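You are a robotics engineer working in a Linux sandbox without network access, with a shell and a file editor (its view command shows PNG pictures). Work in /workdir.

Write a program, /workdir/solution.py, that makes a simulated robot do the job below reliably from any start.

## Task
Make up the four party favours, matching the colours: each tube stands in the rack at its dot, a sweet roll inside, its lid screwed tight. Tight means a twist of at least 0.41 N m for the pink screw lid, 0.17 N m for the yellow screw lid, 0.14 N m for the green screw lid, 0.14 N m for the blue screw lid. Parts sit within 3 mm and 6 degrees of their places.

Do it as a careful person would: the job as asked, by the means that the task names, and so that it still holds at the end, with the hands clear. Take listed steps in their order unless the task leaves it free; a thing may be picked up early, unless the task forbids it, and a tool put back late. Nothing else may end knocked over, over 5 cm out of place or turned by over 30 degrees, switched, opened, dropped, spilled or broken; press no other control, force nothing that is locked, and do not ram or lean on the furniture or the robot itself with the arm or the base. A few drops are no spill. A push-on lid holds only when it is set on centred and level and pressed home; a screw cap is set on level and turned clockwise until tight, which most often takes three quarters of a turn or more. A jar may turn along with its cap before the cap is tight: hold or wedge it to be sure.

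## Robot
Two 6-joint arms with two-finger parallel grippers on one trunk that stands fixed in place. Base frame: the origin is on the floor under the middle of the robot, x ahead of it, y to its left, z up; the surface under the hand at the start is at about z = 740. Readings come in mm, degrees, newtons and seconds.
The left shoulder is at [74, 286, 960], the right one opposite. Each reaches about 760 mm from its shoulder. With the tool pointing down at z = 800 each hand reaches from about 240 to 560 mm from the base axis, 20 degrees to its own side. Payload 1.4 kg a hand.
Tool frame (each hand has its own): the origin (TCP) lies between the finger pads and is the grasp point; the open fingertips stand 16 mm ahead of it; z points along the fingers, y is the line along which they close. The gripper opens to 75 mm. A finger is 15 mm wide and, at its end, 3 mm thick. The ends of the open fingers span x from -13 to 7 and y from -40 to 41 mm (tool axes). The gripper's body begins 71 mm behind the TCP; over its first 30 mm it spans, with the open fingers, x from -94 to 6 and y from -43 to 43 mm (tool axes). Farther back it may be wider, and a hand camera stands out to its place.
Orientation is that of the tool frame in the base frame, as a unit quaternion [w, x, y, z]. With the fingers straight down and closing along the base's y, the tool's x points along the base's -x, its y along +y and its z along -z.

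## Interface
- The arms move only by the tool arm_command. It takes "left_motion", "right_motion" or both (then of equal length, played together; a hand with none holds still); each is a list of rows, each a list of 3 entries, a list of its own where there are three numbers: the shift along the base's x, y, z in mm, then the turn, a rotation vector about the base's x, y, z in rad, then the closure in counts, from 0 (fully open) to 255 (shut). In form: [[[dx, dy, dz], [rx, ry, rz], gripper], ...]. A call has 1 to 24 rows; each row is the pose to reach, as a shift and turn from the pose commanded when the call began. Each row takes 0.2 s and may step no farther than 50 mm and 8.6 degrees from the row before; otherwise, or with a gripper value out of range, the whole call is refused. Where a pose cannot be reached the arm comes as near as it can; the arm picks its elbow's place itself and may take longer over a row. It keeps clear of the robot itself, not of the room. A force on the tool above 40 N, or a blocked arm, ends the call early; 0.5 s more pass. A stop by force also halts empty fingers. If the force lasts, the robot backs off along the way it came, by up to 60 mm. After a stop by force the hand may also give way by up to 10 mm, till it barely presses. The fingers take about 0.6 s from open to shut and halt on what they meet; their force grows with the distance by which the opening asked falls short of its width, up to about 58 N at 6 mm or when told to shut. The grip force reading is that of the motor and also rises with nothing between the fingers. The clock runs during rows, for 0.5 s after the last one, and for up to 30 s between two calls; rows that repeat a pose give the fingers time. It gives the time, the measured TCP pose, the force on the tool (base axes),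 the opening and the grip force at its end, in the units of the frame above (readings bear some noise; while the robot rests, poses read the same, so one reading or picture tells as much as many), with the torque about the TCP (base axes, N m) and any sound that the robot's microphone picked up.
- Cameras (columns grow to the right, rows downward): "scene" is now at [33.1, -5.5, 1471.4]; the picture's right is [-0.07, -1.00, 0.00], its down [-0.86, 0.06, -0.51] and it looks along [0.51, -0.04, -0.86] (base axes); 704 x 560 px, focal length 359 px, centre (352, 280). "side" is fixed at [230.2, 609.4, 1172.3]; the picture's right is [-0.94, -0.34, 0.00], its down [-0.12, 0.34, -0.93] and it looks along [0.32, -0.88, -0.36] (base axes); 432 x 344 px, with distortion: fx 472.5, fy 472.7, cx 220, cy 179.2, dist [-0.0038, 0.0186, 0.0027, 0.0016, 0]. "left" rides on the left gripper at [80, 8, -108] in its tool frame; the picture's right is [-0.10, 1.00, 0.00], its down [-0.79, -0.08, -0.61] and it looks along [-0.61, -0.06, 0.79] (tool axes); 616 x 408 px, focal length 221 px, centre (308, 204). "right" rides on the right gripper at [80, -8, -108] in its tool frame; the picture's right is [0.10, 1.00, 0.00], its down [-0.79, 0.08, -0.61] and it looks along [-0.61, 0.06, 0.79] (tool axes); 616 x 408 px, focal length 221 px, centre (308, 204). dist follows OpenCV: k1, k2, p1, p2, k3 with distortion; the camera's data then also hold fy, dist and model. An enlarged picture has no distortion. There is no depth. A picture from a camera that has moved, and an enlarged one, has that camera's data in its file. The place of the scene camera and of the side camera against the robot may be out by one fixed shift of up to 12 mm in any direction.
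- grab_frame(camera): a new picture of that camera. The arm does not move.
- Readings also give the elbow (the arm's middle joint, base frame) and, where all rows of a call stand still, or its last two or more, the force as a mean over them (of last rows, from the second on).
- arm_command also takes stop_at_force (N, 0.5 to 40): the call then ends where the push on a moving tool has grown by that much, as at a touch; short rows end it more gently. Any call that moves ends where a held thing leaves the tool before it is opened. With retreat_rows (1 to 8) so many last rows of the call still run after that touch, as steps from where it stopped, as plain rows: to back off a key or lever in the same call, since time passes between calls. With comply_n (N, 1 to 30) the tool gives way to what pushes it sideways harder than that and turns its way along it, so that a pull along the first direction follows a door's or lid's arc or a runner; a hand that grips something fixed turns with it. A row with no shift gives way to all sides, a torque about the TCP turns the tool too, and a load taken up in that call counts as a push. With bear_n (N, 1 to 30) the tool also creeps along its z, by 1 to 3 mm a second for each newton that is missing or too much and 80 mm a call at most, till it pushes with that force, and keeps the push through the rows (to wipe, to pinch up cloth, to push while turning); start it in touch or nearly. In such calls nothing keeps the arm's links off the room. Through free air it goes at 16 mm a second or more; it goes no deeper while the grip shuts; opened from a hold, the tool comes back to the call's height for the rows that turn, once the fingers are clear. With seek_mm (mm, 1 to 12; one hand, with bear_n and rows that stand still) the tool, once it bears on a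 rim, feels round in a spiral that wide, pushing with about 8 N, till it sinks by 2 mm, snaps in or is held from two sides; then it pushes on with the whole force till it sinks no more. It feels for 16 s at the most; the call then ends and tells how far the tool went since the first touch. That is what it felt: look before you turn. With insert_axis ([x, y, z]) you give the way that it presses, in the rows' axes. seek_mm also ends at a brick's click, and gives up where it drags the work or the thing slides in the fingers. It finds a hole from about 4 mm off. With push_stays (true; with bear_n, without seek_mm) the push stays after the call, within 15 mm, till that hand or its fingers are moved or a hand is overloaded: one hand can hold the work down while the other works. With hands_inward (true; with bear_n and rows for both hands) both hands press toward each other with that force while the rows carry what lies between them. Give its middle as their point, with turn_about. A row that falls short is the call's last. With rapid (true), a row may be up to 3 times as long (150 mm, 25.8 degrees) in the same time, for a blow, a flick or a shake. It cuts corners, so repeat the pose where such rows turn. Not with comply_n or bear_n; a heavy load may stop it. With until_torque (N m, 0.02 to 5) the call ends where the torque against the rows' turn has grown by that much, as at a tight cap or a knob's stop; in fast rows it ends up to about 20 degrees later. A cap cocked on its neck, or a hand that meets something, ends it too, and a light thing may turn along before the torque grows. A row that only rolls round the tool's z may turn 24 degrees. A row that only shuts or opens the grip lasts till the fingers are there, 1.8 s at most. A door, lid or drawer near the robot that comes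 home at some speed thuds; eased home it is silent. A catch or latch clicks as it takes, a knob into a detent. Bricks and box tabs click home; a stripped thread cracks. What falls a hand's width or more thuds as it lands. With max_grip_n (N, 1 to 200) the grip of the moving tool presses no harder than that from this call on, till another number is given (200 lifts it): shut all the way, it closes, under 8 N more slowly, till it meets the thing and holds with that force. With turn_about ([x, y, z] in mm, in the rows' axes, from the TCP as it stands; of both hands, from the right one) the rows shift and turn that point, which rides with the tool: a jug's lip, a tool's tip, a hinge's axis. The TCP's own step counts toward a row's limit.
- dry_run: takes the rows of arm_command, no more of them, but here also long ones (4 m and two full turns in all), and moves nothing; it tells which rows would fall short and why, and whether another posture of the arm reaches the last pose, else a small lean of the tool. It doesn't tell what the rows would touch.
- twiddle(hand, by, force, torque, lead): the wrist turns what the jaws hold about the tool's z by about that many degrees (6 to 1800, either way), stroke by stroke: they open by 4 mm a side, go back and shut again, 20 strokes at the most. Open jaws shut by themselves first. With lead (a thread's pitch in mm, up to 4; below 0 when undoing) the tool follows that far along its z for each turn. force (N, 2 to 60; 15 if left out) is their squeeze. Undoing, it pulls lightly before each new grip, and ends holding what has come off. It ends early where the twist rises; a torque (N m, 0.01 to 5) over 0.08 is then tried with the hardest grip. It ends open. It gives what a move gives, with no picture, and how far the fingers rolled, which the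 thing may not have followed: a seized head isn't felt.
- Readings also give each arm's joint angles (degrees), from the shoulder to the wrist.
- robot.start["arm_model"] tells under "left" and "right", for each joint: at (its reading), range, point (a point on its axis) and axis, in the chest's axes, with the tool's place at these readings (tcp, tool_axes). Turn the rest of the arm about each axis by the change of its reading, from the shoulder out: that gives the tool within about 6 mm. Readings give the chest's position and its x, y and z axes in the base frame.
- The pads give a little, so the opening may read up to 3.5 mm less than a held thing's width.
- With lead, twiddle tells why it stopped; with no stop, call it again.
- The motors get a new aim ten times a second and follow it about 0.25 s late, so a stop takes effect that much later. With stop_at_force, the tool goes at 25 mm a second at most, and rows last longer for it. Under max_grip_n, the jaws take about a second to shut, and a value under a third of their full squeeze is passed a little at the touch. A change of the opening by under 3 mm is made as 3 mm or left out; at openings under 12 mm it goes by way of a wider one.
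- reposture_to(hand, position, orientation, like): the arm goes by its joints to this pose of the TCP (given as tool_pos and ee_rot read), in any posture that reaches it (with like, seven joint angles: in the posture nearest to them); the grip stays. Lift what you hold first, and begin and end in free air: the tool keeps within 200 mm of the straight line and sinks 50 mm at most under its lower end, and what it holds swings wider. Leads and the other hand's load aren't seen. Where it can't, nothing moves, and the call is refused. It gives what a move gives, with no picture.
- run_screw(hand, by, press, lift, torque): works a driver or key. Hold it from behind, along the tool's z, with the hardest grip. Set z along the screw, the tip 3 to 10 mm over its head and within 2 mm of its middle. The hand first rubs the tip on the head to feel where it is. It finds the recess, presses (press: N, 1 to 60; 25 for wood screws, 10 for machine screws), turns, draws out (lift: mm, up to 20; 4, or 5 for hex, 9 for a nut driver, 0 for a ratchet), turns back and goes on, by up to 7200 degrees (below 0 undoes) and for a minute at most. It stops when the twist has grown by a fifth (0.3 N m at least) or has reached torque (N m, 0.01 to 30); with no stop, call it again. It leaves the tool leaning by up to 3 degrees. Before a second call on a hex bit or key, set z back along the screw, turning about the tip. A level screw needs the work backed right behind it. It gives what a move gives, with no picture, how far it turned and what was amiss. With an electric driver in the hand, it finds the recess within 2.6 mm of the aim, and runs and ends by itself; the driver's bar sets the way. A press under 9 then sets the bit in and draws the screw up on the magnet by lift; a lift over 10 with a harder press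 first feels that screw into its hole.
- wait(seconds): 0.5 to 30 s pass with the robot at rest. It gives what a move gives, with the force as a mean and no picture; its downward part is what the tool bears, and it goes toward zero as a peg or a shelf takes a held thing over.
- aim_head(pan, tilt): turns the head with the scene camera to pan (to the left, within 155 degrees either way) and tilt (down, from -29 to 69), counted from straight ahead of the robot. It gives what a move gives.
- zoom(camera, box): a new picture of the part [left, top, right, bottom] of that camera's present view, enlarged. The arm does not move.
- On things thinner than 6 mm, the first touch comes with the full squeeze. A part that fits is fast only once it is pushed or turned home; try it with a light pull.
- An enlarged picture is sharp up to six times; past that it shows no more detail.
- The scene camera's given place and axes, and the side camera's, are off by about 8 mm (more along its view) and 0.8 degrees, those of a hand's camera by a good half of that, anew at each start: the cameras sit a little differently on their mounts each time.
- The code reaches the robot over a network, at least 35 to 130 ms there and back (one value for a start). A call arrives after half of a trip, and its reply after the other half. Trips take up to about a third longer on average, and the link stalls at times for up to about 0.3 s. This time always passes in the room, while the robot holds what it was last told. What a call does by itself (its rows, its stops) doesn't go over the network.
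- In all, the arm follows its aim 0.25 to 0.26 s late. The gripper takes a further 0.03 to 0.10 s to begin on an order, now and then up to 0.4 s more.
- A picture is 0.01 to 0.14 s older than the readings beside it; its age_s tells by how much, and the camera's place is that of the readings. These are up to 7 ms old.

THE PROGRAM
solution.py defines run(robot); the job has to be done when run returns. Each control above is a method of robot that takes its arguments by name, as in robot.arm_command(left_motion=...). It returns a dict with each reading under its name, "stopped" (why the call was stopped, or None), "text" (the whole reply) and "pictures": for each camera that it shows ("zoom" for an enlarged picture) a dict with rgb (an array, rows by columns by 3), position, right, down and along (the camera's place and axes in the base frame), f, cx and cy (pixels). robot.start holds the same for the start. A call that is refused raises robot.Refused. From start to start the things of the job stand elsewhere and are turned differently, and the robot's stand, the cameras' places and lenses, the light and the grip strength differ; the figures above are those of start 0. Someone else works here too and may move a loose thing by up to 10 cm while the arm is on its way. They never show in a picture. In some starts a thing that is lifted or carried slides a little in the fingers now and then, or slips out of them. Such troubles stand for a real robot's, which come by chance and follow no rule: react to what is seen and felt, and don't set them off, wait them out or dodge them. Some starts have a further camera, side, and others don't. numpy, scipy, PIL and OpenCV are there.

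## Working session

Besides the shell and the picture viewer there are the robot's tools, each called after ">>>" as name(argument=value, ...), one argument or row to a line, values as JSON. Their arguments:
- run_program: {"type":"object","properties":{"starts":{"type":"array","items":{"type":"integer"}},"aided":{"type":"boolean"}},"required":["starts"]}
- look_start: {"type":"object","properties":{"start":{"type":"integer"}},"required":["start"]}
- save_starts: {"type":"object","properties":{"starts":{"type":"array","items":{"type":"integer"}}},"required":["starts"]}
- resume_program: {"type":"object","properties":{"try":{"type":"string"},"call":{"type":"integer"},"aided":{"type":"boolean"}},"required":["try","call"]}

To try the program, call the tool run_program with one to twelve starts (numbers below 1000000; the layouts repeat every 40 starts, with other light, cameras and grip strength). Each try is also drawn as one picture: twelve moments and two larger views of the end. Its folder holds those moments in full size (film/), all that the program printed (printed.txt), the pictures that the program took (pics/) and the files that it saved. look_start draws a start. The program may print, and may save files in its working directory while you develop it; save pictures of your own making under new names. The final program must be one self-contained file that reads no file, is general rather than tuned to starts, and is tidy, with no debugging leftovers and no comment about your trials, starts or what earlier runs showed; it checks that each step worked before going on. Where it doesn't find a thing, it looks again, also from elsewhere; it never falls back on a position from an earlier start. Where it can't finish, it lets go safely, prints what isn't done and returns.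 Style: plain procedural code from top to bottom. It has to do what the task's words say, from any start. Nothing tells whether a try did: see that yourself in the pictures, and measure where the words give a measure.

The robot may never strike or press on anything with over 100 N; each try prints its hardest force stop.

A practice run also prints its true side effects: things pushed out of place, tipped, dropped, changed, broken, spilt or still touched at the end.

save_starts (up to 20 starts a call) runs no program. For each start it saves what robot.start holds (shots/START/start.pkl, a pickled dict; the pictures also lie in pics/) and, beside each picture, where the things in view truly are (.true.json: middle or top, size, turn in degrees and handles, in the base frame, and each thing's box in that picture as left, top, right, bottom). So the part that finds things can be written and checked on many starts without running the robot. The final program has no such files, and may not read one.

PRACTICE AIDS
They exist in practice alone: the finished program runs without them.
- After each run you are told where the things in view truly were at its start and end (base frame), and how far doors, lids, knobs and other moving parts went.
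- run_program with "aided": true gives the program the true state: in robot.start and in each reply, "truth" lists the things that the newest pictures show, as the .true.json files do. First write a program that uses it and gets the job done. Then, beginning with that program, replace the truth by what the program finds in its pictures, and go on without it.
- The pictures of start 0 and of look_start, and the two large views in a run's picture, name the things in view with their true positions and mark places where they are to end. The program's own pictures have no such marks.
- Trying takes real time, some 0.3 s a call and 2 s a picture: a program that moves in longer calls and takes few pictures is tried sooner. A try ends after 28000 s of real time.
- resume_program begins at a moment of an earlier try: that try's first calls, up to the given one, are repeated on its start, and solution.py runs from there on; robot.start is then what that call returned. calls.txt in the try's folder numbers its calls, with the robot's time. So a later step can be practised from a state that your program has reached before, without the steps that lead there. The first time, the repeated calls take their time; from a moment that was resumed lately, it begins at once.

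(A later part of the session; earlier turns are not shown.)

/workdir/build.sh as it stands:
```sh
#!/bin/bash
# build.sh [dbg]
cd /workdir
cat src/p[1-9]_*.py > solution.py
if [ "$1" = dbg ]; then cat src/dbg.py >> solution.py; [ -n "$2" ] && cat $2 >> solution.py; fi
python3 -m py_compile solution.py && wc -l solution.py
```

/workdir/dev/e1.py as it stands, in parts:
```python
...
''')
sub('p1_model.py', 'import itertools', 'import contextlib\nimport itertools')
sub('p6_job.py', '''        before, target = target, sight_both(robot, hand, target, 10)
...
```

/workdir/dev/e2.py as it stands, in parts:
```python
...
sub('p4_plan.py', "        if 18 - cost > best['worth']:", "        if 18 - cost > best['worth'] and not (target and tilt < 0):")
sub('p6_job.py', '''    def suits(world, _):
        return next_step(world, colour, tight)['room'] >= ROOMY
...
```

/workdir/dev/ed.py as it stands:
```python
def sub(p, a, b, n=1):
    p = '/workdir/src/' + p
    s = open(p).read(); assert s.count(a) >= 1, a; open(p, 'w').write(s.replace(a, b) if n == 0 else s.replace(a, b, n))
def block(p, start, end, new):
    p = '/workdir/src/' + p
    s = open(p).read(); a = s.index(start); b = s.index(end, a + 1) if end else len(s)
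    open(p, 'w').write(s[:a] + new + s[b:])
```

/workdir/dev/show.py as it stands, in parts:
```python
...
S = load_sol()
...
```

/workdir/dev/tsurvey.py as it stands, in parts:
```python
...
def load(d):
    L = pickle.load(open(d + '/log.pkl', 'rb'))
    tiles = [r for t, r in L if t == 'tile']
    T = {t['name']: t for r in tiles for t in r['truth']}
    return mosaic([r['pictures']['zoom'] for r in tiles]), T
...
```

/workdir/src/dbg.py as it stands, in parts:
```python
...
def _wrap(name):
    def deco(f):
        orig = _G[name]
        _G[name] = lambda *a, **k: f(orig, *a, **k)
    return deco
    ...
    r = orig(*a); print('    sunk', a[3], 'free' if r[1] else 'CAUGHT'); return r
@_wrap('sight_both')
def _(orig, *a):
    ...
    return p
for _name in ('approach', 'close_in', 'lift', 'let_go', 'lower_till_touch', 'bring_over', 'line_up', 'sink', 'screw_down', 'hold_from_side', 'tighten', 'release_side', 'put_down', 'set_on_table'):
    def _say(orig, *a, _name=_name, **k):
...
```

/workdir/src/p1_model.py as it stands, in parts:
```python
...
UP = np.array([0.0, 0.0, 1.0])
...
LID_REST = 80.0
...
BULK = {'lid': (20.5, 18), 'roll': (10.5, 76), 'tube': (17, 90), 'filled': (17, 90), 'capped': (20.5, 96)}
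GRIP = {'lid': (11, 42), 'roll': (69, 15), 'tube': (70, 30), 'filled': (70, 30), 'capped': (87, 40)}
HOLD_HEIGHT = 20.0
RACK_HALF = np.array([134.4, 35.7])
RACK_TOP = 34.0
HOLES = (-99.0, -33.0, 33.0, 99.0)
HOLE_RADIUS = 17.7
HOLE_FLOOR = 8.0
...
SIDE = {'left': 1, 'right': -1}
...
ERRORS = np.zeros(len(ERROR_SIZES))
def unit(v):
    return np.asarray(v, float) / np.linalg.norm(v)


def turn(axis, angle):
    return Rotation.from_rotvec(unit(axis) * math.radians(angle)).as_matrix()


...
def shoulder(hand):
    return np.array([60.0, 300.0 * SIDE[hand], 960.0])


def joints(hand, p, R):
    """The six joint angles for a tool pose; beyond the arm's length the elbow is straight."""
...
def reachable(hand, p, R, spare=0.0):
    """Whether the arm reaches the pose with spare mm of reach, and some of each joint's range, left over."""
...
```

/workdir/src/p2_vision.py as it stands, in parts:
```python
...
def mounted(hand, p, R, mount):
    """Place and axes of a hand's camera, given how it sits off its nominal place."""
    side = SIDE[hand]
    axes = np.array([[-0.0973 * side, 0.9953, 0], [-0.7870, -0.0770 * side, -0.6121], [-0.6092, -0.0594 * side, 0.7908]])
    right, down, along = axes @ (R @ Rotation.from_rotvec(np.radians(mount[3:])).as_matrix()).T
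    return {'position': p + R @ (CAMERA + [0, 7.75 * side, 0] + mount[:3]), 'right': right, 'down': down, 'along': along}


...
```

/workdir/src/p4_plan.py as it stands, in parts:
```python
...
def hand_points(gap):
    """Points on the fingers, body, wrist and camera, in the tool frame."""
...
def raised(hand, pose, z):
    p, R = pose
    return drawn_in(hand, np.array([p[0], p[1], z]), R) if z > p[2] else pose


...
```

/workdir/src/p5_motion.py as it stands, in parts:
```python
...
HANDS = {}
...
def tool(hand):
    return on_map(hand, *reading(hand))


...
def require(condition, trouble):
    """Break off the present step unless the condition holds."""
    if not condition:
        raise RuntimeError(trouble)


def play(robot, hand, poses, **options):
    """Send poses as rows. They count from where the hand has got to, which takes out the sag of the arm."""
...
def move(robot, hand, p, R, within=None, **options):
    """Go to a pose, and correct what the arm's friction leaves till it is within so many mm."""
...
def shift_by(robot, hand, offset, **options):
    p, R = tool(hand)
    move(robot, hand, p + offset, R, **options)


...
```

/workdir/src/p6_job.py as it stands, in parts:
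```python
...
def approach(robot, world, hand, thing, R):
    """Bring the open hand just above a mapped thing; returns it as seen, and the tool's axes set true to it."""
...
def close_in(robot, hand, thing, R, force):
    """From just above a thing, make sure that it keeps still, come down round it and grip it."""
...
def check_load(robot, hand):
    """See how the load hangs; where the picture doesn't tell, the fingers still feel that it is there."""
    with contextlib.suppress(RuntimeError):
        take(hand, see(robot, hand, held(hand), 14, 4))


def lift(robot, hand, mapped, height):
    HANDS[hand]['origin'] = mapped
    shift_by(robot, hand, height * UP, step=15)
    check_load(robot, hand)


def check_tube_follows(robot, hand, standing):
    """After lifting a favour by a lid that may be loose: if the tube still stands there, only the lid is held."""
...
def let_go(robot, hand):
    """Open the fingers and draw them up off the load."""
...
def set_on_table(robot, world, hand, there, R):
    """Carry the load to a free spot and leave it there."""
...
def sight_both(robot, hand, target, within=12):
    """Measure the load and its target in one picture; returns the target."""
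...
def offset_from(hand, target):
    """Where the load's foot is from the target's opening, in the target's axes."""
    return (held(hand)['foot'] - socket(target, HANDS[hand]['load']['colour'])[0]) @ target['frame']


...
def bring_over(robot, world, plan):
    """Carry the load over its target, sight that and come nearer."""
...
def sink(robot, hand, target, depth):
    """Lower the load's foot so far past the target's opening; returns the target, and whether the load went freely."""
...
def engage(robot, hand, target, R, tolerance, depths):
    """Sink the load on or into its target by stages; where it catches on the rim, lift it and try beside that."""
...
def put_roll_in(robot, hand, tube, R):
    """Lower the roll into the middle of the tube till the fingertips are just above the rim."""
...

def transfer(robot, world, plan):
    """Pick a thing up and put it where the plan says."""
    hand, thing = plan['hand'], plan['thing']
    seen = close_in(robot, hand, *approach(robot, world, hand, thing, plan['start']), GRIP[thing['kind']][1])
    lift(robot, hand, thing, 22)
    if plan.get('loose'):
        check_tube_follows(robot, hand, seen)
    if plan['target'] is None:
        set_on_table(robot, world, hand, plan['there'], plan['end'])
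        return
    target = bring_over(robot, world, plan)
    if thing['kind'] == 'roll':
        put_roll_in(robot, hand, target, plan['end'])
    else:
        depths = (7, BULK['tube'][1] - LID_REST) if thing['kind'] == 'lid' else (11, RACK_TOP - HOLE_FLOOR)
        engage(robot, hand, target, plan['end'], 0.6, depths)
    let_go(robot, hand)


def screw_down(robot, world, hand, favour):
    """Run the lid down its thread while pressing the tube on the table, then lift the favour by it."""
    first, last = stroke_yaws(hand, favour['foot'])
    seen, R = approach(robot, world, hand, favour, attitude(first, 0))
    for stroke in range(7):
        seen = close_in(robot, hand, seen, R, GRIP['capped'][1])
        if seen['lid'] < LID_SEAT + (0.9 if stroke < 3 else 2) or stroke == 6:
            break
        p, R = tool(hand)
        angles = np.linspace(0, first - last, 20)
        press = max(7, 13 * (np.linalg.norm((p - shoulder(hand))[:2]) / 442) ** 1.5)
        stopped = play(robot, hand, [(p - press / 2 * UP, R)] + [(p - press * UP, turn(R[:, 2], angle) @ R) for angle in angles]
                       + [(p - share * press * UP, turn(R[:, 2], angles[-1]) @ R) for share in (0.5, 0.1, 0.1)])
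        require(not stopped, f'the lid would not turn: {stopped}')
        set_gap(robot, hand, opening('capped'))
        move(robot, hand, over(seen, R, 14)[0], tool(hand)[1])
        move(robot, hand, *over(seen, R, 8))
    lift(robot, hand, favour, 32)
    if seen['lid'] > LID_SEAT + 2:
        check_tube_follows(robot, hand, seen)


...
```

View /workdir/dev/m.png

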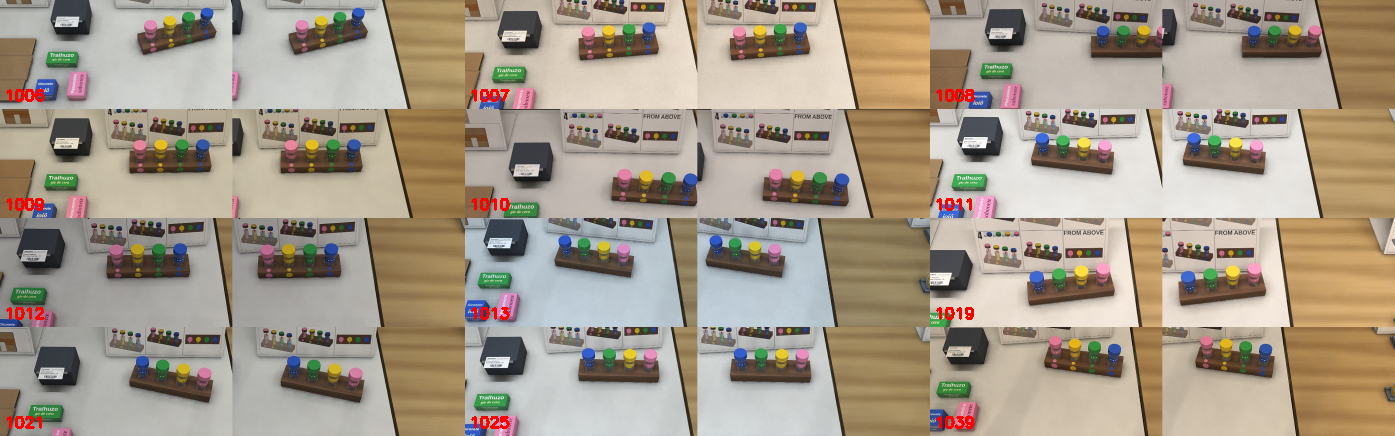

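```bash
cd /workdir/dev; cat > rolloff.py <<'EOF'
# rolloff.py batch... : roll's offset from its tube's axis, at the end of each phase
import sys,glob,pickle,re,numpy as np
rows=[]
for run in sorted(sum([glob.glob('/workdir/runs/'+a+'*') for a in sys.argv[1:]],[])):
    log=pickle.load(open(run+'/fits.pkl','rb'))[0]
    marks=[]; n=0; c=None
    for l in open(run+'/log.txt'):
        m=re.search(r'#(\d+)',l)
        if m: n=int(m.group(1))
        if l.startswith('STEP'): w=l.split(); c=w[1]; kind=w[5]; marks.append((n,c,'S:'+kind+('>'+w[7] if len(w)>7 else '')))
        elif l.startswith(' > '): marks.append((n,c,l.split()[1]))
    for c in ('pink','yellow','green','blue'):
        seq=[]; last=None
        for call,cam,e,s,q,T,*_ in log:
            r,t=T.get(c+' sweet roll'),T.get(c+' banded tube')
            if r and t and r['call']==t['call'] and r['call']!=last:
                last=r['call']; d=np.array(r['centre'])-t['centre']
                if abs(d[2]+3)<2 and np.hypot(*d[:2])<8:
                    ph=[m for m in marks if m[0]<last]
                    seq.append((last,[m[2] for m in ph if m[2][:2]=='S:'][-1],ph[-1][2],ph[-1][1],np.hypot(*d[:2]),r['tilt'],t['tilt'],d,t['centre']))
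        rows.append((run[-3:],c,seq))
pickle.dump(rows,open('/tmp/rolloff.pkl','wb'))
if __name__=='__main__':
    def first(seq,c,f): return next((s[4] for s in seq if s[3]==c and f(s)),np.nan)
    A=np.array([[seq[0][4],first(seq,c,lambda s:s[1]=='S:screw'),first(seq,c,lambda s:s[2]=='hold_from_side'),first(seq,c,lambda s:s[2]=='set_on_table'),first(seq,c,lambda s:s[1]=='S:capped>rack'),first(seq,c,lambda s:s[2]=='bring_over' and s[1]=='S:capped>rack'),seq[-1][4]] for _,c,seq in rows if seq])
    print('columns: roll in, lid on, lifted, tightened, stood back, over rack, end')
    for name,f in (('mean',np.nanmean),('p90',lambda a,axis:np.nanpercentile(a,90,axis=axis)),('max',np.nanmax)): print(name,f(A,axis=0).round(2))
    print('end sorted',np.sort(A[:,-1])[::-1][:24].round(2))
EOF
python3 rolloff.py 028 026; python3 - <<'EOF'
import pickle,glob,json
log=pickle.load(open('/workdir/runs/028_start75/fits.pkl','rb'))[0]
T=log[-1][5]
for k in ('pink sweet roll','pink banded tube','pink screw lid','brown favour rack'): print(T[k])
EOF
```

```text
columns: roll in, lid on, lifted, tightened, stood back, over rack, end
mean [1.24 1.5  1.83 1.84 1.74 1.77 1.78]
p90 [2.24 2.83 2.97 2.95 2.83 3.   2.83]
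max [3.16 3.16 3.16 3.16 3.16 3.16 3.16]
end sorted [3.16 3.16 3.16 3.16 3.   3.   3.   3.   3.   2.83 2.83 2.83 2.83 2.83
 2.83 2.83 2.24 2.24 2.24 2.24 2.24 2.24 2.24 2.24]
{'name': 'pink sweet roll', 'centre': [507.0, -53.0, 790.0], 'size': [21.0, 21.0, 76.0], 'yaw': 136.0, 'tilt': 0, 'foot_top_z': [752.0, 828.0], 'call': 789}
{'name': 'pink banded tube', 'centre': [508.0, -52.0, 793.0], 'size': [34.0, 34.0, 90.0], 'yaw': -44.0, 'tilt': 0, 'foot_top_z': [748.0, 838.0], 'call': 789}
{'name': 'pink screw lid', 'centre': [508.0, -52.0, 832.0], 'size': [41.0, 41.0, 18.0], 'yaw': -51.0, 'tilt': 0, 'foot_top_z': [823.0, 841.0], 'call': 789}
{'name': 'brown favour rack', 'centre': [507.0, -151.0, 757.0], 'size': [270.0, 72.0, 34.0], 'yaw': -90.0, 'tilt': 0, 'foot_top_z': [740.0, 774.0], 'call': 789}
```

```bash
cd /workdir/dev; python3 rolloff.py 022 025 026 028 >/dev/null 2>&1; cat > play.py <<'EOF'
import pickle,glob,numpy as np,collections
rows=pickle.load(open('/tmp/rolloff.pkl','rb'))
cnt=collections.Counter(); est=[]
for run,c,seq in rows:
    seen=set()
    for s in seq:
        key=(tuple(s[8]),tuple(s[7]))
        if key not in seen and s[6]<=1: seen.add(key); cnt[tuple(sorted(np.abs(s[7][:2]).astype(int).tolist(),reverse=True))]+=1
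    d={(tuple(s[8]),tuple(s[7])):s[7][:2] for s in seq if s[3]==c and s[1]=='S:capped>rack' and s[2] in('bring_over','line_up','sink')}
    if len(d)>=5: est.append(np.hypot(*np.mean(list(d.values()),0)))
print(sorted(cnt.items()))
est=np.array(est); print(len(est),'averaged roll-in-tube offsets: percentiles 10 25 50 75 90 97 100',np.percentile(est,[10,25,50,75,90,97,100]).round(2))
# tube in hole: residuals of the four tubes against a rigid row
res=[]
for run in sorted(glob.glob('/workdir/runs/02[2568]*')):
    log=pickle.load(open(run+'/fits.pkl','rb'))[0]
    if not log: continue
    T=log[-1][5]
    P=np.array([T[c+' banded tube']['centre'] for c in ('pink','yellow','green','blue')])
    if (P[:,2]!=793).any(): continue
    r=T['brown favour rack']; a=np.radians(r['yaw']); u=np.array([np.cos(a),np.sin(a)]); v=np.array([-u[1],u[0]])
    d=P[:,:2]-r['centre'][:2]; res.append(np.stack([d@u-[-99,-33,33,99],d@v],1))
res=np.array(res); print(len(res),'mean by hole',res.mean(0).round(2).tolist())
al=res[:,:,0]-res[:,:,0].mean(1,keepdims=True); print('along: rms %.2f (rounding alone 0.29)'%np.sqrt((al**2).mean()*4/3),'raw max',np.abs(res[:,:,0]).max().round(2))
print('across inner holes rms %.2f (rounding alone 0.44)'%np.sqrt((res[:,1:3,1]**2).mean()))
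EOF
python3 play.py
```

```text
[((0, 0), 230), ((1, 0), 726), ((1, 1), 566), ((2, 0), 466), ((2, 1), 958), ((2, 2), 238), ((3, 0), 145), ((3, 1), 164), ((3, 2), 9)]
167 averaged roll-in-tube offsets: percentiles 10 25 50 75 90 97 100 [0.72 1.19 2.01 2.38 2.53 2.69 2.91]
29 mean by hole [[0.32, 0.02], [0.19, 0.3], [0.14, 0.33], [0.18, 0.13]]
along: rms 0.49 (rounding alone 0.29) raw max 1.7
across inner holes rms 0.75 (rounding alone 0.44)
```

```bash
cd /workdir/dev; python3 - <<'EOF'
import numpy as np,collections
obs={(0,0):230,(1,0):726,(1,1):566,(2,0):466,(2,1):958,(2,2):238,(3,0):145,(3,1):164,(3,2):9}
rng=np.random.default_rng(0); N=400000
def dist(r):
    a=rng.uniform(0,2*np.pi,N); t=rng.uniform(0,1,(N,2)); d=np.stack([np.cos(a),np.sin(a)],1)*r[:,None]
    k=np.sort(np.abs(np.round(t+d)-np.round(t)).astype(int),1)[:,::-1]
    c=collections.Counter(map(tuple,k.tolist())); return np.array([c[o]/N for o in obs])
y=np.array(list(obs.values()),float)
from scipy.optimize import nnls
for R in (2.0,2.2,2.3,2.4,2.5,2.6,2.8,3.0):
    B=np.stack([dist(np.full(N,R)),dist(R*np.sqrt(rng.uniform(0,1,N))),dist(R*rng.uniform(0,1,N)),dist(np.minimum(rng.rayleigh(0.5,N),R))],1)
    w,_=nnls(B/np.sqrt(y+5)[:,None],y/np.sqrt(y+5)); m=B@w
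    print(R,'chi2 %.1f'%(((m-y)**2/(y+5)).sum()),(w/w.sum()).round(2),m.round().astype(int))
EOF
f=$(ls ../shots/0/pics/*scene*.true.json); python3 -c "
import json,sys
t=json.load(open('$f')); t=t if isinstance(t,list) else t.get('things',t)
print(len(t)); [print(x) for x in t if 'pink' in str(x) or 'rack' in str(x)]" | cut -c1-330 | head -8
```

```text
2.0 chi2 515.0 [0.44 0.41 0.   0.15] [266 614 612 588 835  56   0   0   0]
2.2 chi2 257.7 [0.38 0.47 0.   0.15] [ 277  620  529  569 1017  123   64   34    0]
2.3 chi2 133.6 [0.35 0.51 0.   0.14] [ 277  629  510  548 1049  169  102   76    0]
2.4 chi2 56.1 [0.3  0.58 0.   0.13] [ 271  640  517  530 1028  204  129  120    2]
2.5 chi2 21.6 [0.22 0.67 0.   0.11] [261 657 537 520 984 219 142 152   7]
2.6 chi2 13.9 [0.13 0.78 0.   0.1 ] [253 668 561 513 951 220 145 165  13]
2.8 chi2 24.5 [0.  0.9 0.  0.1] [254 668 560 501 918 226 152 184  21]
3.0 chi2 241.7 [0.   0.51 0.49 0.  ] [312 616 492 409 760 230 173 237  47]
16
{'name': 'brown favour rack', 'centre': [595.0, -96.0, 757.0], 'size': [270.0, 72.0, 34.0], 'yaw': 91.0, 'tilt': 0, 'foot_top_z': [740.0, 774.0], 'box': [319, 216, 432, 252]}
{'name': 'pink banded tube', 'centre': [327.0, 106.0, 785.0], 'size': [34.0, 34.0, 90.0], 'yaw': 101.0, 'tilt': 0, 'foot_top_z': [740.0, 830.0], 'box': [281, 319, 299, 351]}
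{'name': 'pink sweet roll', 'centre': [605.0, -267.0, 778.0], 'size': [21.0, 21.0, 76.0], 'yaw': 60.0, 'tilt': 0, 'foot_top_z': [740.0, 816.0], 'box': [436, 209, 451, 235]}
{'name': 'pink screw lid', 'centre': [478.0, -166.0, 749.0], 'size': [41.0, 41.0, 18.0], 'yaw': -42.0, 'tilt': 0, 'foot_top_z': [740.0, 758.0], 'box': [399, 265, 418, 284]}
{'name': 'pink soap box', 'centre': [358.0, 210.0, 756.0], 'size': [52.0, 86.0, 32.0], 'yaw': -90.0, 'tilt': 0, 'foot_top_z': [740.0, 772.0], 'box': [224, 309, 257, 353]}
```

```bash
cd /workdir/dev; cat > /tmp/e.py <<'EOF'
from ed import *
block('p6_job.py', 'def transfer(robot, world, plan):', 'def screw_down(', '''def settle_roll(robot, hand):
    """Lean the held favour sideways till its roll lies against the wall; returns which, along the tool's y."""
    p, R = tool(hand)
    inward = unit((shoulder(hand) - p) * [1, 1, 0])
    angles = LEAN * (0.5 - 0.5 * np.cos(np.linspace(0, math.pi, 17)))
    for back, side in itertools.product((0, 30, -30, 60, -60, 90), (SIDE[hand], -SIDE[hand])):
        place = np.array([p[0], p[1], LEAN_HEIGHT]) + back * inward
        poses = [(place, turn(np.cross(UP, side * R[:, 1]), angle) @ R) for angle in angles]
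        if all(reachable(hand, *pose, 5) for pose in poses):
            move(robot, hand, *raised(hand, (p, R), LEAN_HEIGHT), step=28)
            for way in (poses, poses[::-1]):
                move(robot, hand, *way[0], step=28)
                stopped = play(robot, hand, way)
                require(not stopped, f'the {hand} hand was stopped: {stopped}')
            check_load(robot, hand)
            return side
    return 0


def stand_in_hole(robot, hand, rack, R, side):
    """Lower the favour at the side of its hole away from its roll, so that the play of the two doesn't add up."""
    rack = engage(robot, hand, rack, R, 0.6, [11])
    away = -side * R[:, 1]
    for attempt in range(3):
        offset = rack['frame'] @ offset_from(hand, rack)
        if attempt and (offset @ away > 0.4 or not side):
            break
        shift_by(robot, hand, (1.1 - offset @ away) * away - (offset[2] + 21) * UP, step=4)
        with contextlib.suppress(RuntimeError):
            rack = sight_both(robot, hand, rack)
    require(sink(robot, hand, rack, RACK_TOP - HOLE_FLOOR)[1], 'the favour sticks in its hole')


def transfer(robot, world, plan):
    """Pick a thing up and put it where the plan says."""
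    hand, thing = plan['hand'], plan['thing']
    seen = close_in(robot, hand, *approach(robot, world, hand, thing, plan['start']), GRIP[thing['kind']][1])
    lift(robot, hand, thing, 22)
    if plan.get('loose'):
        check_tube_follows(robot, hand, seen)
    if plan['target'] is None:
        set_on_table(robot, world, hand, plan['there'], plan['end'])
        return
    if thing['kind'] == 'roll':
        put_roll_in(robot, hand, bring_over(robot, world, plan), plan['end'])
    elif thing['kind'] == 'lid':
        engage(robot, hand, bring_over(robot, world, plan), plan['end'], 0.6, (7, BULK['tube'][1] - LID_REST))
    else:
        side = settle_roll(robot, hand)
        stand_in_hole(robot, hand, bring_over(robot, world, plan), plan['end'], side)
    let_go(robot, hand)


''')
sub('p1_model.py', 'HOLD_HEIGHT = 20.0\n', '''HOLD_HEIGHT = 20.0
# How far a closed favour is leant to settle its roll, and the tool's height for that.
LEAN = 70.0
LEAN_HEIGHT = 950.0
''')
sub('dbg.py', "@_wrap('sight_both')", '''@_wrap('stand_in_hole')
def _(orig, robot, hand, rack, R, side):
    print('SETTLED', HANDS[hand]['load']['colour'], side, '%.2f %.2f' % tuple(side * R[:2, 1])); return orig(robot, hand, rack, R, side)
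@_wrap('sight_both')''')
sub('dbg.py', "'put_down', 'set_on_table')", "'put_down', 'set_on_table', 'settle_roll')")
EOF
PYTHONPATH=. python3 /tmp/e.py; cat > tlean.py <<'EOF'
# reach and clearance of the lean, at the logged poses where a favour was lifted for the rack
import glob,pickle,re,collections,numpy as np,itertools
from show import S
out=collections.Counter(); low=[]
for run in sorted(glob.glob('/workdir/runs/02[568]*')):
    log,H,E=pickle.load(open(run+'/fits.pkl','rb')); S.ERRORS[:]=E; cams={c:cam for c,cam,*_ in log}
    want=None
    for l in open(run+'/log.txt'):
        if l.startswith('STEP'): w=l.split(); want=w[2] if 'capped -> rack' in l else None; lifted=False; tilt=w[-1]
        if l.startswith(' > lift'): lifted=True
        m=re.match(r'\s+fit #(\d+)',l)
        if m and want and lifted:
            hand=want; want=None; cam=cams[int(m.group(1))]; z=S.mounted(hand,np.zeros(3),np.eye(3),H[hand]['mount'])
            R=np.array([cam[k] for k in('right','down','along')]).T@np.array([z[k] for k in('right','down','along')]); p=cam['position']-R@z['position']
            inward=S.unit((S.shoulder(hand)-p)*[1,1,0]); res=None
            for back,side in itertools.product((0,30,-30,60,-60,90),(S.SIDE[hand],-S.SIDE[hand])):
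                place=np.array([p[0],p[1],S.LEAN_HEIGHT])+back*inward
                poses=[(place,S.turn(np.cross(S.UP,side*R[:,1]),a)@R) for a in np.linspace(0,S.LEAN,15)]
                if all(S.reachable(hand,*q,5) for q in poses):
                    res=(back,side*S.SIDE[hand]); Q=np.array([S.joints(hand,*q) for q in poses])
                    low.append((min((a+S.hand_points(41)@b.T)[:,2].min() for a,b in poses),np.abs(np.diff(Q,axis=0)).max(),np.abs(Q[:,4]-90).max())); break
            out[res]+=1
            if not res: print(run[-3:],hand,p.round(),tilt,S.joints(hand,p,R).round())
print(out); low=np.array(low); print('lowest hand point',low[:,0].min().round(),'largest joint step per 5 deg',np.percentile(low[:,1],[50,90,100]).round(1),'swing',np.percentile(low[:,2],[50,90,100]).round())
EOF
OMP_NUM_THREADS=1 python3 tlean.py
```

```text
t50 right [371.   1. 857.] 0 [44. 51. 59. 70. 90. -3.]
t50 right [375.  -3. 856.] 0 [44. 51. 59. 69. 90. -4.]
t64 right [343. -22. 855.] 0 [45. 42. 76. 62. 90. -3.]
t64 right [345.  -8. 855.] 10 [46. 34. 88. 47. 90. -2.]
t75 right [249.  65. 857.] 0 [62. 45. 70. 65. 90.  2.]
Counter({(0, 1): 126, (30, 1): 8, (0, -1): 7, None: 5, (30, -1): 2, (60, 1): 1, (60, -1): 1})
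lowest hand point 899.0 largest joint step per 5 deg [ 7.3  8.6 11.2] swing [66. 71. 73.]
```

```bash
cd /workdir/dev; cat > /tmp/e.py <<'EOF'
from ed import *
sub('p6_job.py', '''    for back, side in itertools.product((0, 30, -30, 60, -60, 90), (SIDE[hand], -SIDE[hand])):
        place = np.array([p[0], p[1], LEAN_HEIGHT]) + back * inward
        poses = [(place, turn(np.cross(UP, side * R[:, 1]), angle) @ R) for angle in angles]
''', '''    for back, yaw, side in itertools.product((0, 40, -40, 80), (0, -25, 25), (SIDE[hand], -SIDE[hand])):
        place = np.array([p[0], p[1], LEAN_HEIGHT]) + back * inward
        poses = [(place, turn(UP, yaw) @ turn(np.cross(UP, side * R[:, 1]), angle) @ R) for angle in angles]
''')
EOF
PYTHONPATH=. python3 /tmp/e.py
sed -i 's/for back,side in itertools.product((0,30,-30,60,-60,90),/for back,yaw,side in itertools.product((0,40,-40,80),(0,-25,25),/; s/poses=\[(place,S.turn(np/poses=[(place,S.turn(S.UP,yaw)@S.turn(np/; s/res=(back,side\*S.SIDE\[hand\])/res=(back,yaw,side*S.SIDE[hand])/' tlean.py; OMP_NUM_THREADS=1 python3 tlean.py
cat > leanres.py <<'EOF'
# leanres.py batch : where roll and tube end, along the side that the roll was sent to
import sys,glob,pickle,numpy as np
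A=[]
for run in sorted(sum([glob.glob('/workdir/runs/'+a+'*') for a in sys.argv[1:]],[])):
    T=pickle.load(open(run+'/fits.pkl','rb'))[0][-1][5]; D={}
    for l in open(run+'/log.txt'):
        if l.startswith('SETTLED'): w=l.split(); D[w[1]]=np.array(w[3:5],float)
    r=T['brown favour rack']; a=np.radians(r['yaw']); u=np.array([np.cos(a),np.sin(a)]); out=[]
    for c,x in zip(('pink','yellow','green','blue'),(-99,-33,33,99)):
        if c in D:
            h=r['centre'][:2]+x*u; t=np.array(T[c+' banded tube']['centre'][:2]); o=np.array(T[c+' sweet roll']['centre'][:2]); d=D[c]; n=np.array([-d[1],d[0]])
            A.append([(o-t)@d,(o-t)@n,(t-h)@d,(t-h)@n,np.linalg.norm(o-h)]); out.append('%s %.1f/%.1f/%.1f'%(c[0],*np.array(A[-1])[[0,2,4]]))
    print(run[-4:],' | '.join(out))
A=np.array(A); print('roll along, across; tube along, across; roll from hole'); print('mean',A.mean(0).round(2),'sd',A.std(0).round(2),'max',A.max(0).round(2),'min',A.min(0).round(2))
EOF
cd ..; rm -rf runs/022* runs/027*; ./build.sh dbg
```

```text
Counter({(0, 0, 1): 126, (40, 0, 1): 9, (0, 0, -1): 7, (0, -25, 1): 4, (40, -25, 1): 3, (40, 0, -1): 1})
lowest hand point 899.0 largest joint step per 5 deg [ 7.3  8.5 12.2] swing [66. 71. 73.]
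1727 solution.py
```

>>> run_program(
  starts=[86,90,104,115],
  aided=true,
)

```text
start 86: the program ran to its end; ended at 1319 s after 853 calls; force stops 0; side effects: none; picture: runs/030_start86/film.png
truly, at the start (base frame, mm): brown favour rack middle [665.0, -114.0, 757.0], turned -73.0 degrees; pink banded tube middle [386.0, 2.0, 785.0], turned -10.0 degrees; pink sweet roll middle [530.0, -237.0, 778.0], turned -15.0 degrees; yellow banded tube middle [532.0, 134.0, 785.0], turned 16.0 degrees; yellow sweet roll middle [379.0, -250.0, 778.0], turned 161.0 degrees; green banded tube middle [411.0, 115.0, 785.0], turned -50.0 degrees; green sweet roll middle [546.0, -69.0, 778.0], turned -146.0 degrees; blue banded tube middle [553.0, 76.0, 785.0], turned -98.0 degrees; blue sweet roll middle [515.0, -304.0, 778.0], turned 64.0 degrees; pink screw lid middle [493.0, -177.0, 749.0], turned -79.0 degrees; yellow screw lid middle [479.0, -33.0, 749.0], turned 151.0 degrees; green screw lid middle [458.0, -271.0, 749.0], turned -114.0 degrees; blue screw lid middle [418.0, -153.0, 749.0], turned 24.0 degrees; brown shipping box back bottom flap middle [447.0, 485.0, 751.0], turned to 0.0 degrees (shut 90.0, open 0.0); blue yo-yo box middle [443.0, 305.0, 758.0], turned -90.0 degrees; brown shipping box back wall middle [533.0, 485.0, 751.0], turned to 178.0 degrees (shut 90.0, open 0.0)
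truly, at the end (base frame, mm): brown favour rack middle [665.0, -114.0, 757.0], turned -73.0 degrees; pink banded tube middle [636.0, -20.0, 793.0], turned -97.0 degrees; pink sweet roll middle [636.0, -18.0, 790.0], turned -83.0 degrees; yellow banded tube middle [654.0, -82.0, 793.0], turned -177.0 degrees; yellow sweet roll middle [656.0, -84.0, 790.0], turned 114.0 degrees; green banded tube middle [674.0, -145.0, 793.0], turned -120.0 degrees; green sweet roll middle [676.0, -147.0, 790.0], turned 176.0 degrees; blue banded tube middle [693.0, -208.0, 793.0], turned -159.0 degrees; blue sweet roll middle [694.0, -211.0, 790.0], turned 48.0 degrees; pink screw lid middle [636.0, -20.0, 832.0], turned 45.0 degrees; yellow screw lid middle [654.0, -82.0, 832.0], turned -64.0 degrees; green screw lid middle [674.0, -145.0, 832.0], turned -4.0 degrees; blue screw lid middle [693.0, -208.0, 832.0], turned 168.0 degrees; brown shipping box back bottom flap middle [447.0, 485.0, 751.0], turned to 0.0 degrees (shut 90.0, open 0.0); blue yo-yo box middle [443.0, 305.0, 758.0], turned -90.0 degrees; brown shipping box back wall middle [533.0, 485.0, 751.0], turned to 178.0 degrees (shut 90.0, open 0.0)
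truly, parts that move: brown shipping box back bottom flap turns from 90 (shut) to 0 (open) degrees: 0 at the start, 0 to 0 on the way, 0 at the end; brown shipping box back wall turns from 90 (shut) to 0 (open) degrees: 178 at the start, 178 to 178 on the way, 178 at the end; brown shipping box right bottom flap turns from 90 (shut) to 0 (open) degrees: -0 at the start, -0 to -0 on the way, -0 at the end
errors [ 0.1  0.1  0.   2.1 -1.5  1.1] [ 1.  -0.1 -0.1  2.   1.5  1.2] [ 17.9 -11.8]
troubles: ["#488 the green lid isn't where it was"] real 1342 s
All four favours are tight and stand in the rack.

start 90: the program ran to its end; ended at 1344 s after 879 calls; force stops 0; side effects: none; picture: runs/030_start90/film.png
truly, at the start (base frame, mm): brown favour rack middle [478.0, -142.0, 757.0], turned -95.0 degrees; pink banded tube middle [323.0, 60.0, 785.0], turned -49.0 degrees; pink sweet roll middle [488.0, -311.0, 778.0], turned 148.0 degrees; yellow banded tube middle [385.0, 65.0, 785.0], turned -108.0 degrees; yellow sweet roll middle [374.0, -281.0, 778.0], turned -138.0 degrees; green banded tube middle [488.0, 172.0, 785.0], turned 170.0 degrees; green sweet roll middle [403.0, -233.0, 778.0], turned -86.0 degrees; blue banded tube middle [453.0, 44.0, 785.0], turned -77.0 degrees; blue sweet roll middle [259.0, -313.0, 778.0], turned 145.0 degrees; pink screw lid middle [372.0, -149.0, 749.0], turned -100.0 degrees; yellow screw lid middle [383.0, -74.0, 749.0], turned -96.0 degrees; green screw lid middle [265.0, -220.0, 749.0], turned -53.0 degrees; blue screw lid middle [280.0, -121.0, 749.0], turned -51.0 degrees; blue yo-yo box middle [293.0, 305.0, 758.0], turned -90.0 degrees; brown shipping box right bottom flap middle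 [301.0, 455.0, 744.0], turned to -0.0 degrees (shut 90.0, open 0.0); brown shipping box back bottom flap middle [297.0, 485.0, 751.0], turned to 0.0 degrees (shut 90.0, open 0.0)
truly, at the end (base frame, mm): brown favour rack middle [478.0, -142.0, 757.0], turned -95.0 degrees; pink banded tube middle [487.0, -43.0, 793.0], turned 163.0 degrees; pink sweet roll middle [487.0, -45.0, 790.0], turned -180.0 degrees; yellow banded tube middle [480.0, -110.0, 793.0], turned -43.0 degrees; yellow sweet roll middle [483.0, -110.0, 790.0], turned -28.0 degrees; green banded tube middle [475.0, -176.0, 793.0], turned 114.0 degrees; green sweet roll middle [477.0, -177.0, 790.0], turned -106.0 degrees; blue banded tube middle [470.0, -241.0, 793.0], turned 94.0 degrees; blue sweet roll middle [468.0, -243.0, 790.0], turned 111.0 degrees; pink screw lid middle [487.0, -43.0, 832.0], turned 27.0 degrees; yellow screw lid middle [480.0, -110.0, 832.0], turned 162.0 degrees; green screw lid middle [475.0, -176.0, 832.0], turned 83.0 degrees; blue screw lid middle [470.0, -241.0, 832.0], turned -36.0 degrees; brown shipping box back bottom flap middle [297.0, 485.0, 751.0], turned to 0.0 degrees (shut 90.0, open 0.0); blue yo-yo box middle [293.0, 305.0, 758.0], turned -90.0 degrees; brown shipping box back wall middle [383.0, 485.0, 751.0], turned to 178.0 degrees (shut 90.0, open 0.0)
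truly, parts that move: brown shipping box right bottom flap turns from 90 (shut) to 0 (open) degrees: -0 at the start, -0 to -0 on the way, -0 at the end; brown shipping box back bottom flap turns from 90 (shut) to 0 (open) degrees: 0 at the start, 0 to 0 on the way, 0 at the end; brown shipping box back wall turns from 90 (shut) to 0 (open) degrees: 178 at the start, 178 to 178 on the way, 178 at the end
errors [-0.4  0.  -0.  -0.6 -2.6 -2.1] [-0.1  0.  -0.   1.5 -1.2 -3.7] [12.6  8.7]
troubles: None real 1418 s
All four favours are tight and stand in the rack.

start 104: the program ran to its end; ended at 1363 s after 871 calls; force stops 0; side effects: none; picture: runs/030_start104/film.png
truly, at the start (base frame, mm): brown favour rack middle [538.0, -231.0, 757.0], turned 101.0 degrees; pink banded tube middle [325.0, -32.0, 785.0], turned -55.0 degrees; pink sweet roll middle [394.0, -366.0, 778.0], turned -161.0 degrees; yellow banded tube middle [620.0, -3.0, 785.0], turned 104.0 degrees; yellow sweet roll middle [328.0, -299.0, 778.0], turned -13.0 degrees; green banded tube middle [313.0, 30.0, 785.0], turned 116.0 degrees; green sweet roll middle [295.0, -209.0, 778.0], turned 119.0 degrees; blue banded tube middle [522.0, 3.0, 785.0], turned -82.0 degrees; blue sweet roll middle [280.0, -300.0, 778.0], turned -117.0 degrees; pink screw lid middle [407.0, -268.0, 749.0], turned -47.0 degrees; yellow screw lid middle [420.0, -104.0, 749.0], turned -78.0 degrees; green screw lid middle [280.0, -118.0, 749.0], turned -105.0 degrees; blue screw lid middle [419.0, -22.0, 749.0], turned -100.0 degrees; pink soap box middle [358.0, 160.0, 756.0], turned -90.0 degrees; blue yo-yo box middle [343.0, 255.0, 758.0], turned -90.0 degrees; green crayon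 box middle [463.0, 225.0, 753.0], turned -90.0 degrees
truly, at the end (base frame, mm): brown favour rack middle [538.0, -231.0, 757.0], turned 101.0 degrees; pink banded tube middle [557.0, -329.0, 793.0], turned 57.0 degrees; pink sweet roll middle [560.0, -330.0, 790.0], turned 102.0 degrees; yellow banded tube middle [546.0, -264.0, 793.0], turned -21.0 degrees; yellow sweet roll middle [543.0, -265.0, 790.0], turned -115.0 degrees; green banded tube middle [532.0, -199.0, 793.0], turned -82.0 degrees; green sweet roll middle [530.0, -201.0, 790.0], turned -72.0 degrees; blue banded tube middle [518.0, -135.0, 793.0], turned -136.0 degrees; blue sweet roll middle [520.0, -136.0, 790.0], turned -136.0 degrees; pink screw lid middle [557.0, -329.0, 832.0], turned -34.0 degrees; yellow screw lid middle [546.0, -264.0, 832.0], turned 14.0 degrees; green screw lid middle [532.0, -199.0, 832.0], turned -111.0 degrees; blue screw lid middle [518.0, -135.0, 832.0], turned 27.0 degrees; brown shipping box back bottom flap middle [347.0, 435.0, 751.0], turned to 0.0 degrees (shut 90.0, open 0.0); brown shipping box right bottom flap middle [351.0, 405.0, 744.0], turned to -0.0 degrees (shut 90.0, open 0.0); brown shipping box back wall middle [433.0, 435.0, 751.0], turned to 178.0 degrees (shut 90.0, open 0.0)
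truly, parts that move: brown shipping box back bottom flap turns from 90 (shut) to 0 (open) degrees: 0 at the start, 0 to 0 on the way, 0 at the end; brown shipping box right bottom flap turns from 90 (shut) to 0 (open) degrees: -0 at the start, -0 to -0 on the way, -0 at the end; brown shipping box back wall turns from 90 (shut) to 0 (open) degrees: 178 at the start, 178 to 178 on the way, 178 at the end
errors [ 0.  -0.   0.1  1.3  0.5 -0.9] [ 1.  -0.   0.   2.9  2.6 -1.8] [23.9  2.7]
troubles: None real 1436 s
All four favours are tight and stand in the rack.

start 115: the program ran to its end; ended at 1394 s after 877 calls; force stops 0; side effects: none; picture: runs/030_start115/film.png
truly, at the start (base frame, mm): brown favour rack middle [507.0, -151.0, 757.0], turned -90.0 degrees; pink banded tube middle [320.0, 29.0, 785.0], turned 65.0 degrees; pink sweet roll middle [452.0, -336.0, 778.0], turned -165.0 degrees; yellow banded tube middle [501.0, 77.0, 785.0], turned -44.0 degrees; yellow sweet roll middle [260.0, -282.0, 778.0], turned -153.0 degrees; green banded tube middle [244.0, 64.0, 785.0], turned 66.0 degrees; green sweet roll middle [333.0, -252.0, 778.0], turned -175.0 degrees; blue banded tube middle [428.0, -31.0, 785.0], turned 65.0 degrees; blue sweet roll middle [402.0, -263.0, 778.0], turned -74.0 degrees; pink screw lid middle [369.0, -198.0, 749.0], turned -95.0 degrees; yellow screw lid middle [353.0, -96.0, 749.0], turned -91.0 degrees; green screw lid middle [234.0, -218.0, 749.0], turned 149.0 degrees; blue screw lid middle [257.0, -143.0, 749.0], turned 78.0 degrees; pink soap box middle [308.0, 160.0, 756.0], turned -90.0 degrees; blue yo-yo box middle [293.0, 255.0, 758.0], turned -90.0 degrees; green crayon box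 middle [413.0, 225.0, 753.0], turned -90.0 degrees
truly, at the end (base frame, mm): brown favour rack middle [507.0, -151.0, 757.0], turned -90.0 degrees; pink banded tube middle [506.0, -51.0, 793.0], turned -35.0 degrees; pink sweet roll middle [508.0, -53.0, 790.0], turned 142.0 degrees; yellow banded tube middle [506.0, -118.0, 793.0], turned -135.0 degrees; yellow sweet roll middle [508.0, -119.0, 790.0], turned 180.0 degrees; green banded tube middle [507.0, -184.0, 793.0], turned -141.0 degrees; green sweet roll middle [504.0, -185.0, 790.0], turned -8.0 degrees; blue banded tube middle [505.0, -250.0, 793.0], turned -90.0 degrees; blue sweet roll middle [505.0, -248.0, 790.0], turned -143.0 degrees; pink screw lid middle [506.0, -51.0, 832.0], turned -40.0 degrees; yellow screw lid middle [506.0, -118.0, 832.0], turned 22.0 degrees; green screw lid middle [507.0, -184.0, 832.0], turned -165.0 degrees; blue screw lid middle [505.0, -250.0, 832.0], turned 163.0 degrees; brown shipping box back bottom flap middle [297.0, 435.0, 751.0], turned to 0.0 degrees (shut 90.0, open 0.0); brown shipping box right bottom flap middle [301.0, 405.0, 744.0], turned to -0.0 degrees (shut 90.0, open 0.0); brown shipping box back wall middle [383.0, 435.0, 751.0], turned to 178.0 degrees (shut 90.0, open 0.0)
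truly, parts that move: brown shipping box back bottom flap turns from 90 (shut) to 0 (open) degrees: 0 at the start, 0 to 0 on the way, 0 at the end; brown shipping box right bottom flap turns from 90 (shut) to 0 (open) degrees: -0 at the start, -0 to -0 on the way, -0 at the end; brown shipping box back wall turns from 90 (shut) to 0 (open) degrees: 178 at the start, 178 to 178 on the way, 178 at the end
errors [-0.   0.1  0.   0.8  0.1 -1. ] [ 0.  -0.1  0.1 -1.  -0.   0.3] [-4.5 13.6]
troubles: None real 1507 s
All four favours are tight and stand in the rack.
```

```bash
cd /workdir/dev; python3 leanres.py 030; grep -h -E 'reach|itself' ../runs/030*/log.txt | cut -c1-200 | head -5; python3 - <<'EOF'
import re,glob,numpy as np
# per racking: measured offsets along the chosen side after each look, from the last line-up on
for run in sorted(glob.glob('/workdir/runs/030*')):
    import pickle
    T=pickle.load(open(run+'/fits.pkl','rb'))[0][-1][5]; a=np.radians(T['brown favour rack']['yaw']); F=np.array([[np.cos(a),-np.sin(a)],[np.sin(a),np.cos(a)]])
    on=False
    for l in open(run+'/log.txt'):
        if l.startswith('SETTLED'): w=l.split(); d=np.array(w[3:5],float); on=True; out=[]
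        elif on and 'both:' in l:
            v=np.array(re.findall(r'-?\d+\.\d*',l),float); x=F@v[:2]
            if v[2]<0: out.append('%.1f,%.1f@%d'%(x@d,x@[-d[1],d[0]],v[2]))
        elif on and 'TROUBLE' in l: out.append('nofit')
        elif on and 'let_go' in l: on=False; print(run[-3:],w[1][0],*out)
EOF
```

```text
t104 p 3.2/0.4/3.6 | y 3.1/-1.6/2.1 | g 2.5/-0.2/2.9 | b 2.7/-0.4/3.3
t115 p 2.8/-1.4/1.4 | y 2.2/-0.9/1.4 | g 3.2/0.0/3.2 | b 2.0/0.4/2.8
rt86 p 1.8/-0.6/1.3 | y 2.8/-1.3/1.7 | g 2.8/-0.9/2.0 | b 3.1/-1.4/2.5
rt90 p 1.6/-0.1/1.7 | y 3.0/-1.0/2.3 | g 2.2/0.2/2.8 | b 3.6/-1.0/2.7
roll along, across; tube along, across; roll from hole
mean [ 2.66 -0.05 -0.6  -0.14  2.36] sd [0.53 0.6  0.65 0.95 0.71] max [3.56 1.28 0.42 1.96 3.6 ] min [ 1.62 -1.18 -1.63 -1.58  1.33]
104 p -0.4,-0.8@-13 -0.5,-0.6@-20 -0.1,-0.6@-25
104 y 0.6,1.3@-10 -0.6,0.9@-20 -1.0,0.8@-21 -1.0,0.6@-26
104 g -0.9,1.6@-11 -0.8,1.1@-19 -0.8,1.1@-26
104 b 0.3,1.3@-9 -0.1,-0.7@-21 -0.1,-0.5@-22 -0.2,-0.3@-21 -0.1,-0.5@-25
115 p 1.0,0.9@-10 1.0,-0.3@-21 -0.2,-0.5@-21 -0.9,-0.5@-22 -1.0,-0.4@-23
115 y 0.2,-0.1@-10 0.0,-0.4@-20 -0.1,-0.8@-22 -0.1,-0.8@-21 -0.1,-0.5@-24
115 b -0.5,-1.0@-9 -0.4,-0.5@-21 -0.2,-0.1@-27
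115 g 0.2,1.3@-10 -0.5,1.3@-20 -0.3,1.3@-26
t86 p -0.0,-0.7@-3 0.2,1.9@-1 -0.1,-2.0@-2 -0.2,-1.0@-3 0.1,2.2@-1 -0.1,-0.8@-11 -0.5,-0.5@-21 -0.5,-0.7@-25
t86 y 1.0,0.6@-10 0.4,-1.1@-21 0.1,-1.4@-22 -0.2,-1.3@-22 -0.6,-0.7@-23
t86 g 0.4,-0.0@-12 0.3,-0.2@-18 0.2,0.3@-20 -0.3,2.5@-22 -0.5,0.4@-25
t86 b 0.5,3.2@-10 0.1,2.1@-21 0.1,1.7@-22 -0.5,1.7@-22 -1.0,2.0@-23
t90 p 0.8,-0.0@-10 1.1,0.1@-20 0.2,0.8@-21 -0.2,0.3@-21 -0.7,-0.3@-24
t90 y 0.6,-0.6@-11 0.4,-0.9@-19 -0.7,-1.1@-23 -1.2,-1.1@-25
t90 g -0.4,1.1@-10 -0.8,-0.5@-21 -0.6,-0.8@-25
t90 b -0.1,1.8@-5 0.1,1.7@-9 -0.1,1.6@-21 -0.0,1.5@-21 -0.1,1.1@-20 -0.5,0.9@-25
```

```bash
cd /workdir/dev; python3 rolloff.py 030 >/dev/null 2>&1; python3 - <<'EOF'
import pickle,numpy as np,collections
from scipy.optimize import minimize
rows=pickle.load(open('/tmp/rolloff.pkl','rb')); est=[]; cnt=collections.Counter()
for run,c,seq in rows:
    d={(tuple(s[8]),tuple(s[7])):s[7][:2] for s in seq if s[3]==c and s[1]=='S:capped>rack' and s[2] in('bring_over','line_up','sink')}
    v=np.array(list(d.values())); m=v.mean(0); est.append(np.hypot(*m))
    for x in v: cnt[tuple(sorted(np.abs(x).astype(int).tolist(),reverse=True))]+=1
    print(run,c[0],len(v),m.round(2),'%.2f'%est[-1],end=' | ')
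print(); print('mean %.2f sd %.2f'%(np.mean(est),np.std(est)), sorted(cnt.items()))
EOF
```

```text
104 p 8 [ 2.   -1.25] 2.36 | 104 y 9 [-2.78 -0.22] 2.79 | 104 g 11 [-2.36 -1.36] 2.73 | 104 b 7 [ 2.14 -1.57] 2.66 | 115 p 10 [ 2.  -1.9] 2.76 | 115 y 9 [ 2.11 -1.22] 2.44 | 115 g 9 [-2.89 -0.44] 2.92 | 115 b 7 [-0.29  2.43] 2.45 | t86 p 21 [0.76 2.76] 2.87 | t86 y 8 [ 1.88 -2.  ] 2.74 | t86 g 9 [ 2.11 -1.78] 2.76 | t86 b 10 [ 1.5 -2.5] 2.92 | t90 p 9 [ 1.   -2.78] 2.95 | t90 y 13 [ 2.77 -0.08] 2.77 | t90 g 8 [ 2.75 -0.88] 2.89 | t90 b 14 [-2.29 -1.86] 2.95 | 
mean 2.75 sd 0.18 [((2, 0), 9), ((2, 1), 37), ((2, 2), 43), ((3, 0), 26), ((3, 1), 38), ((3, 2), 9)]
```

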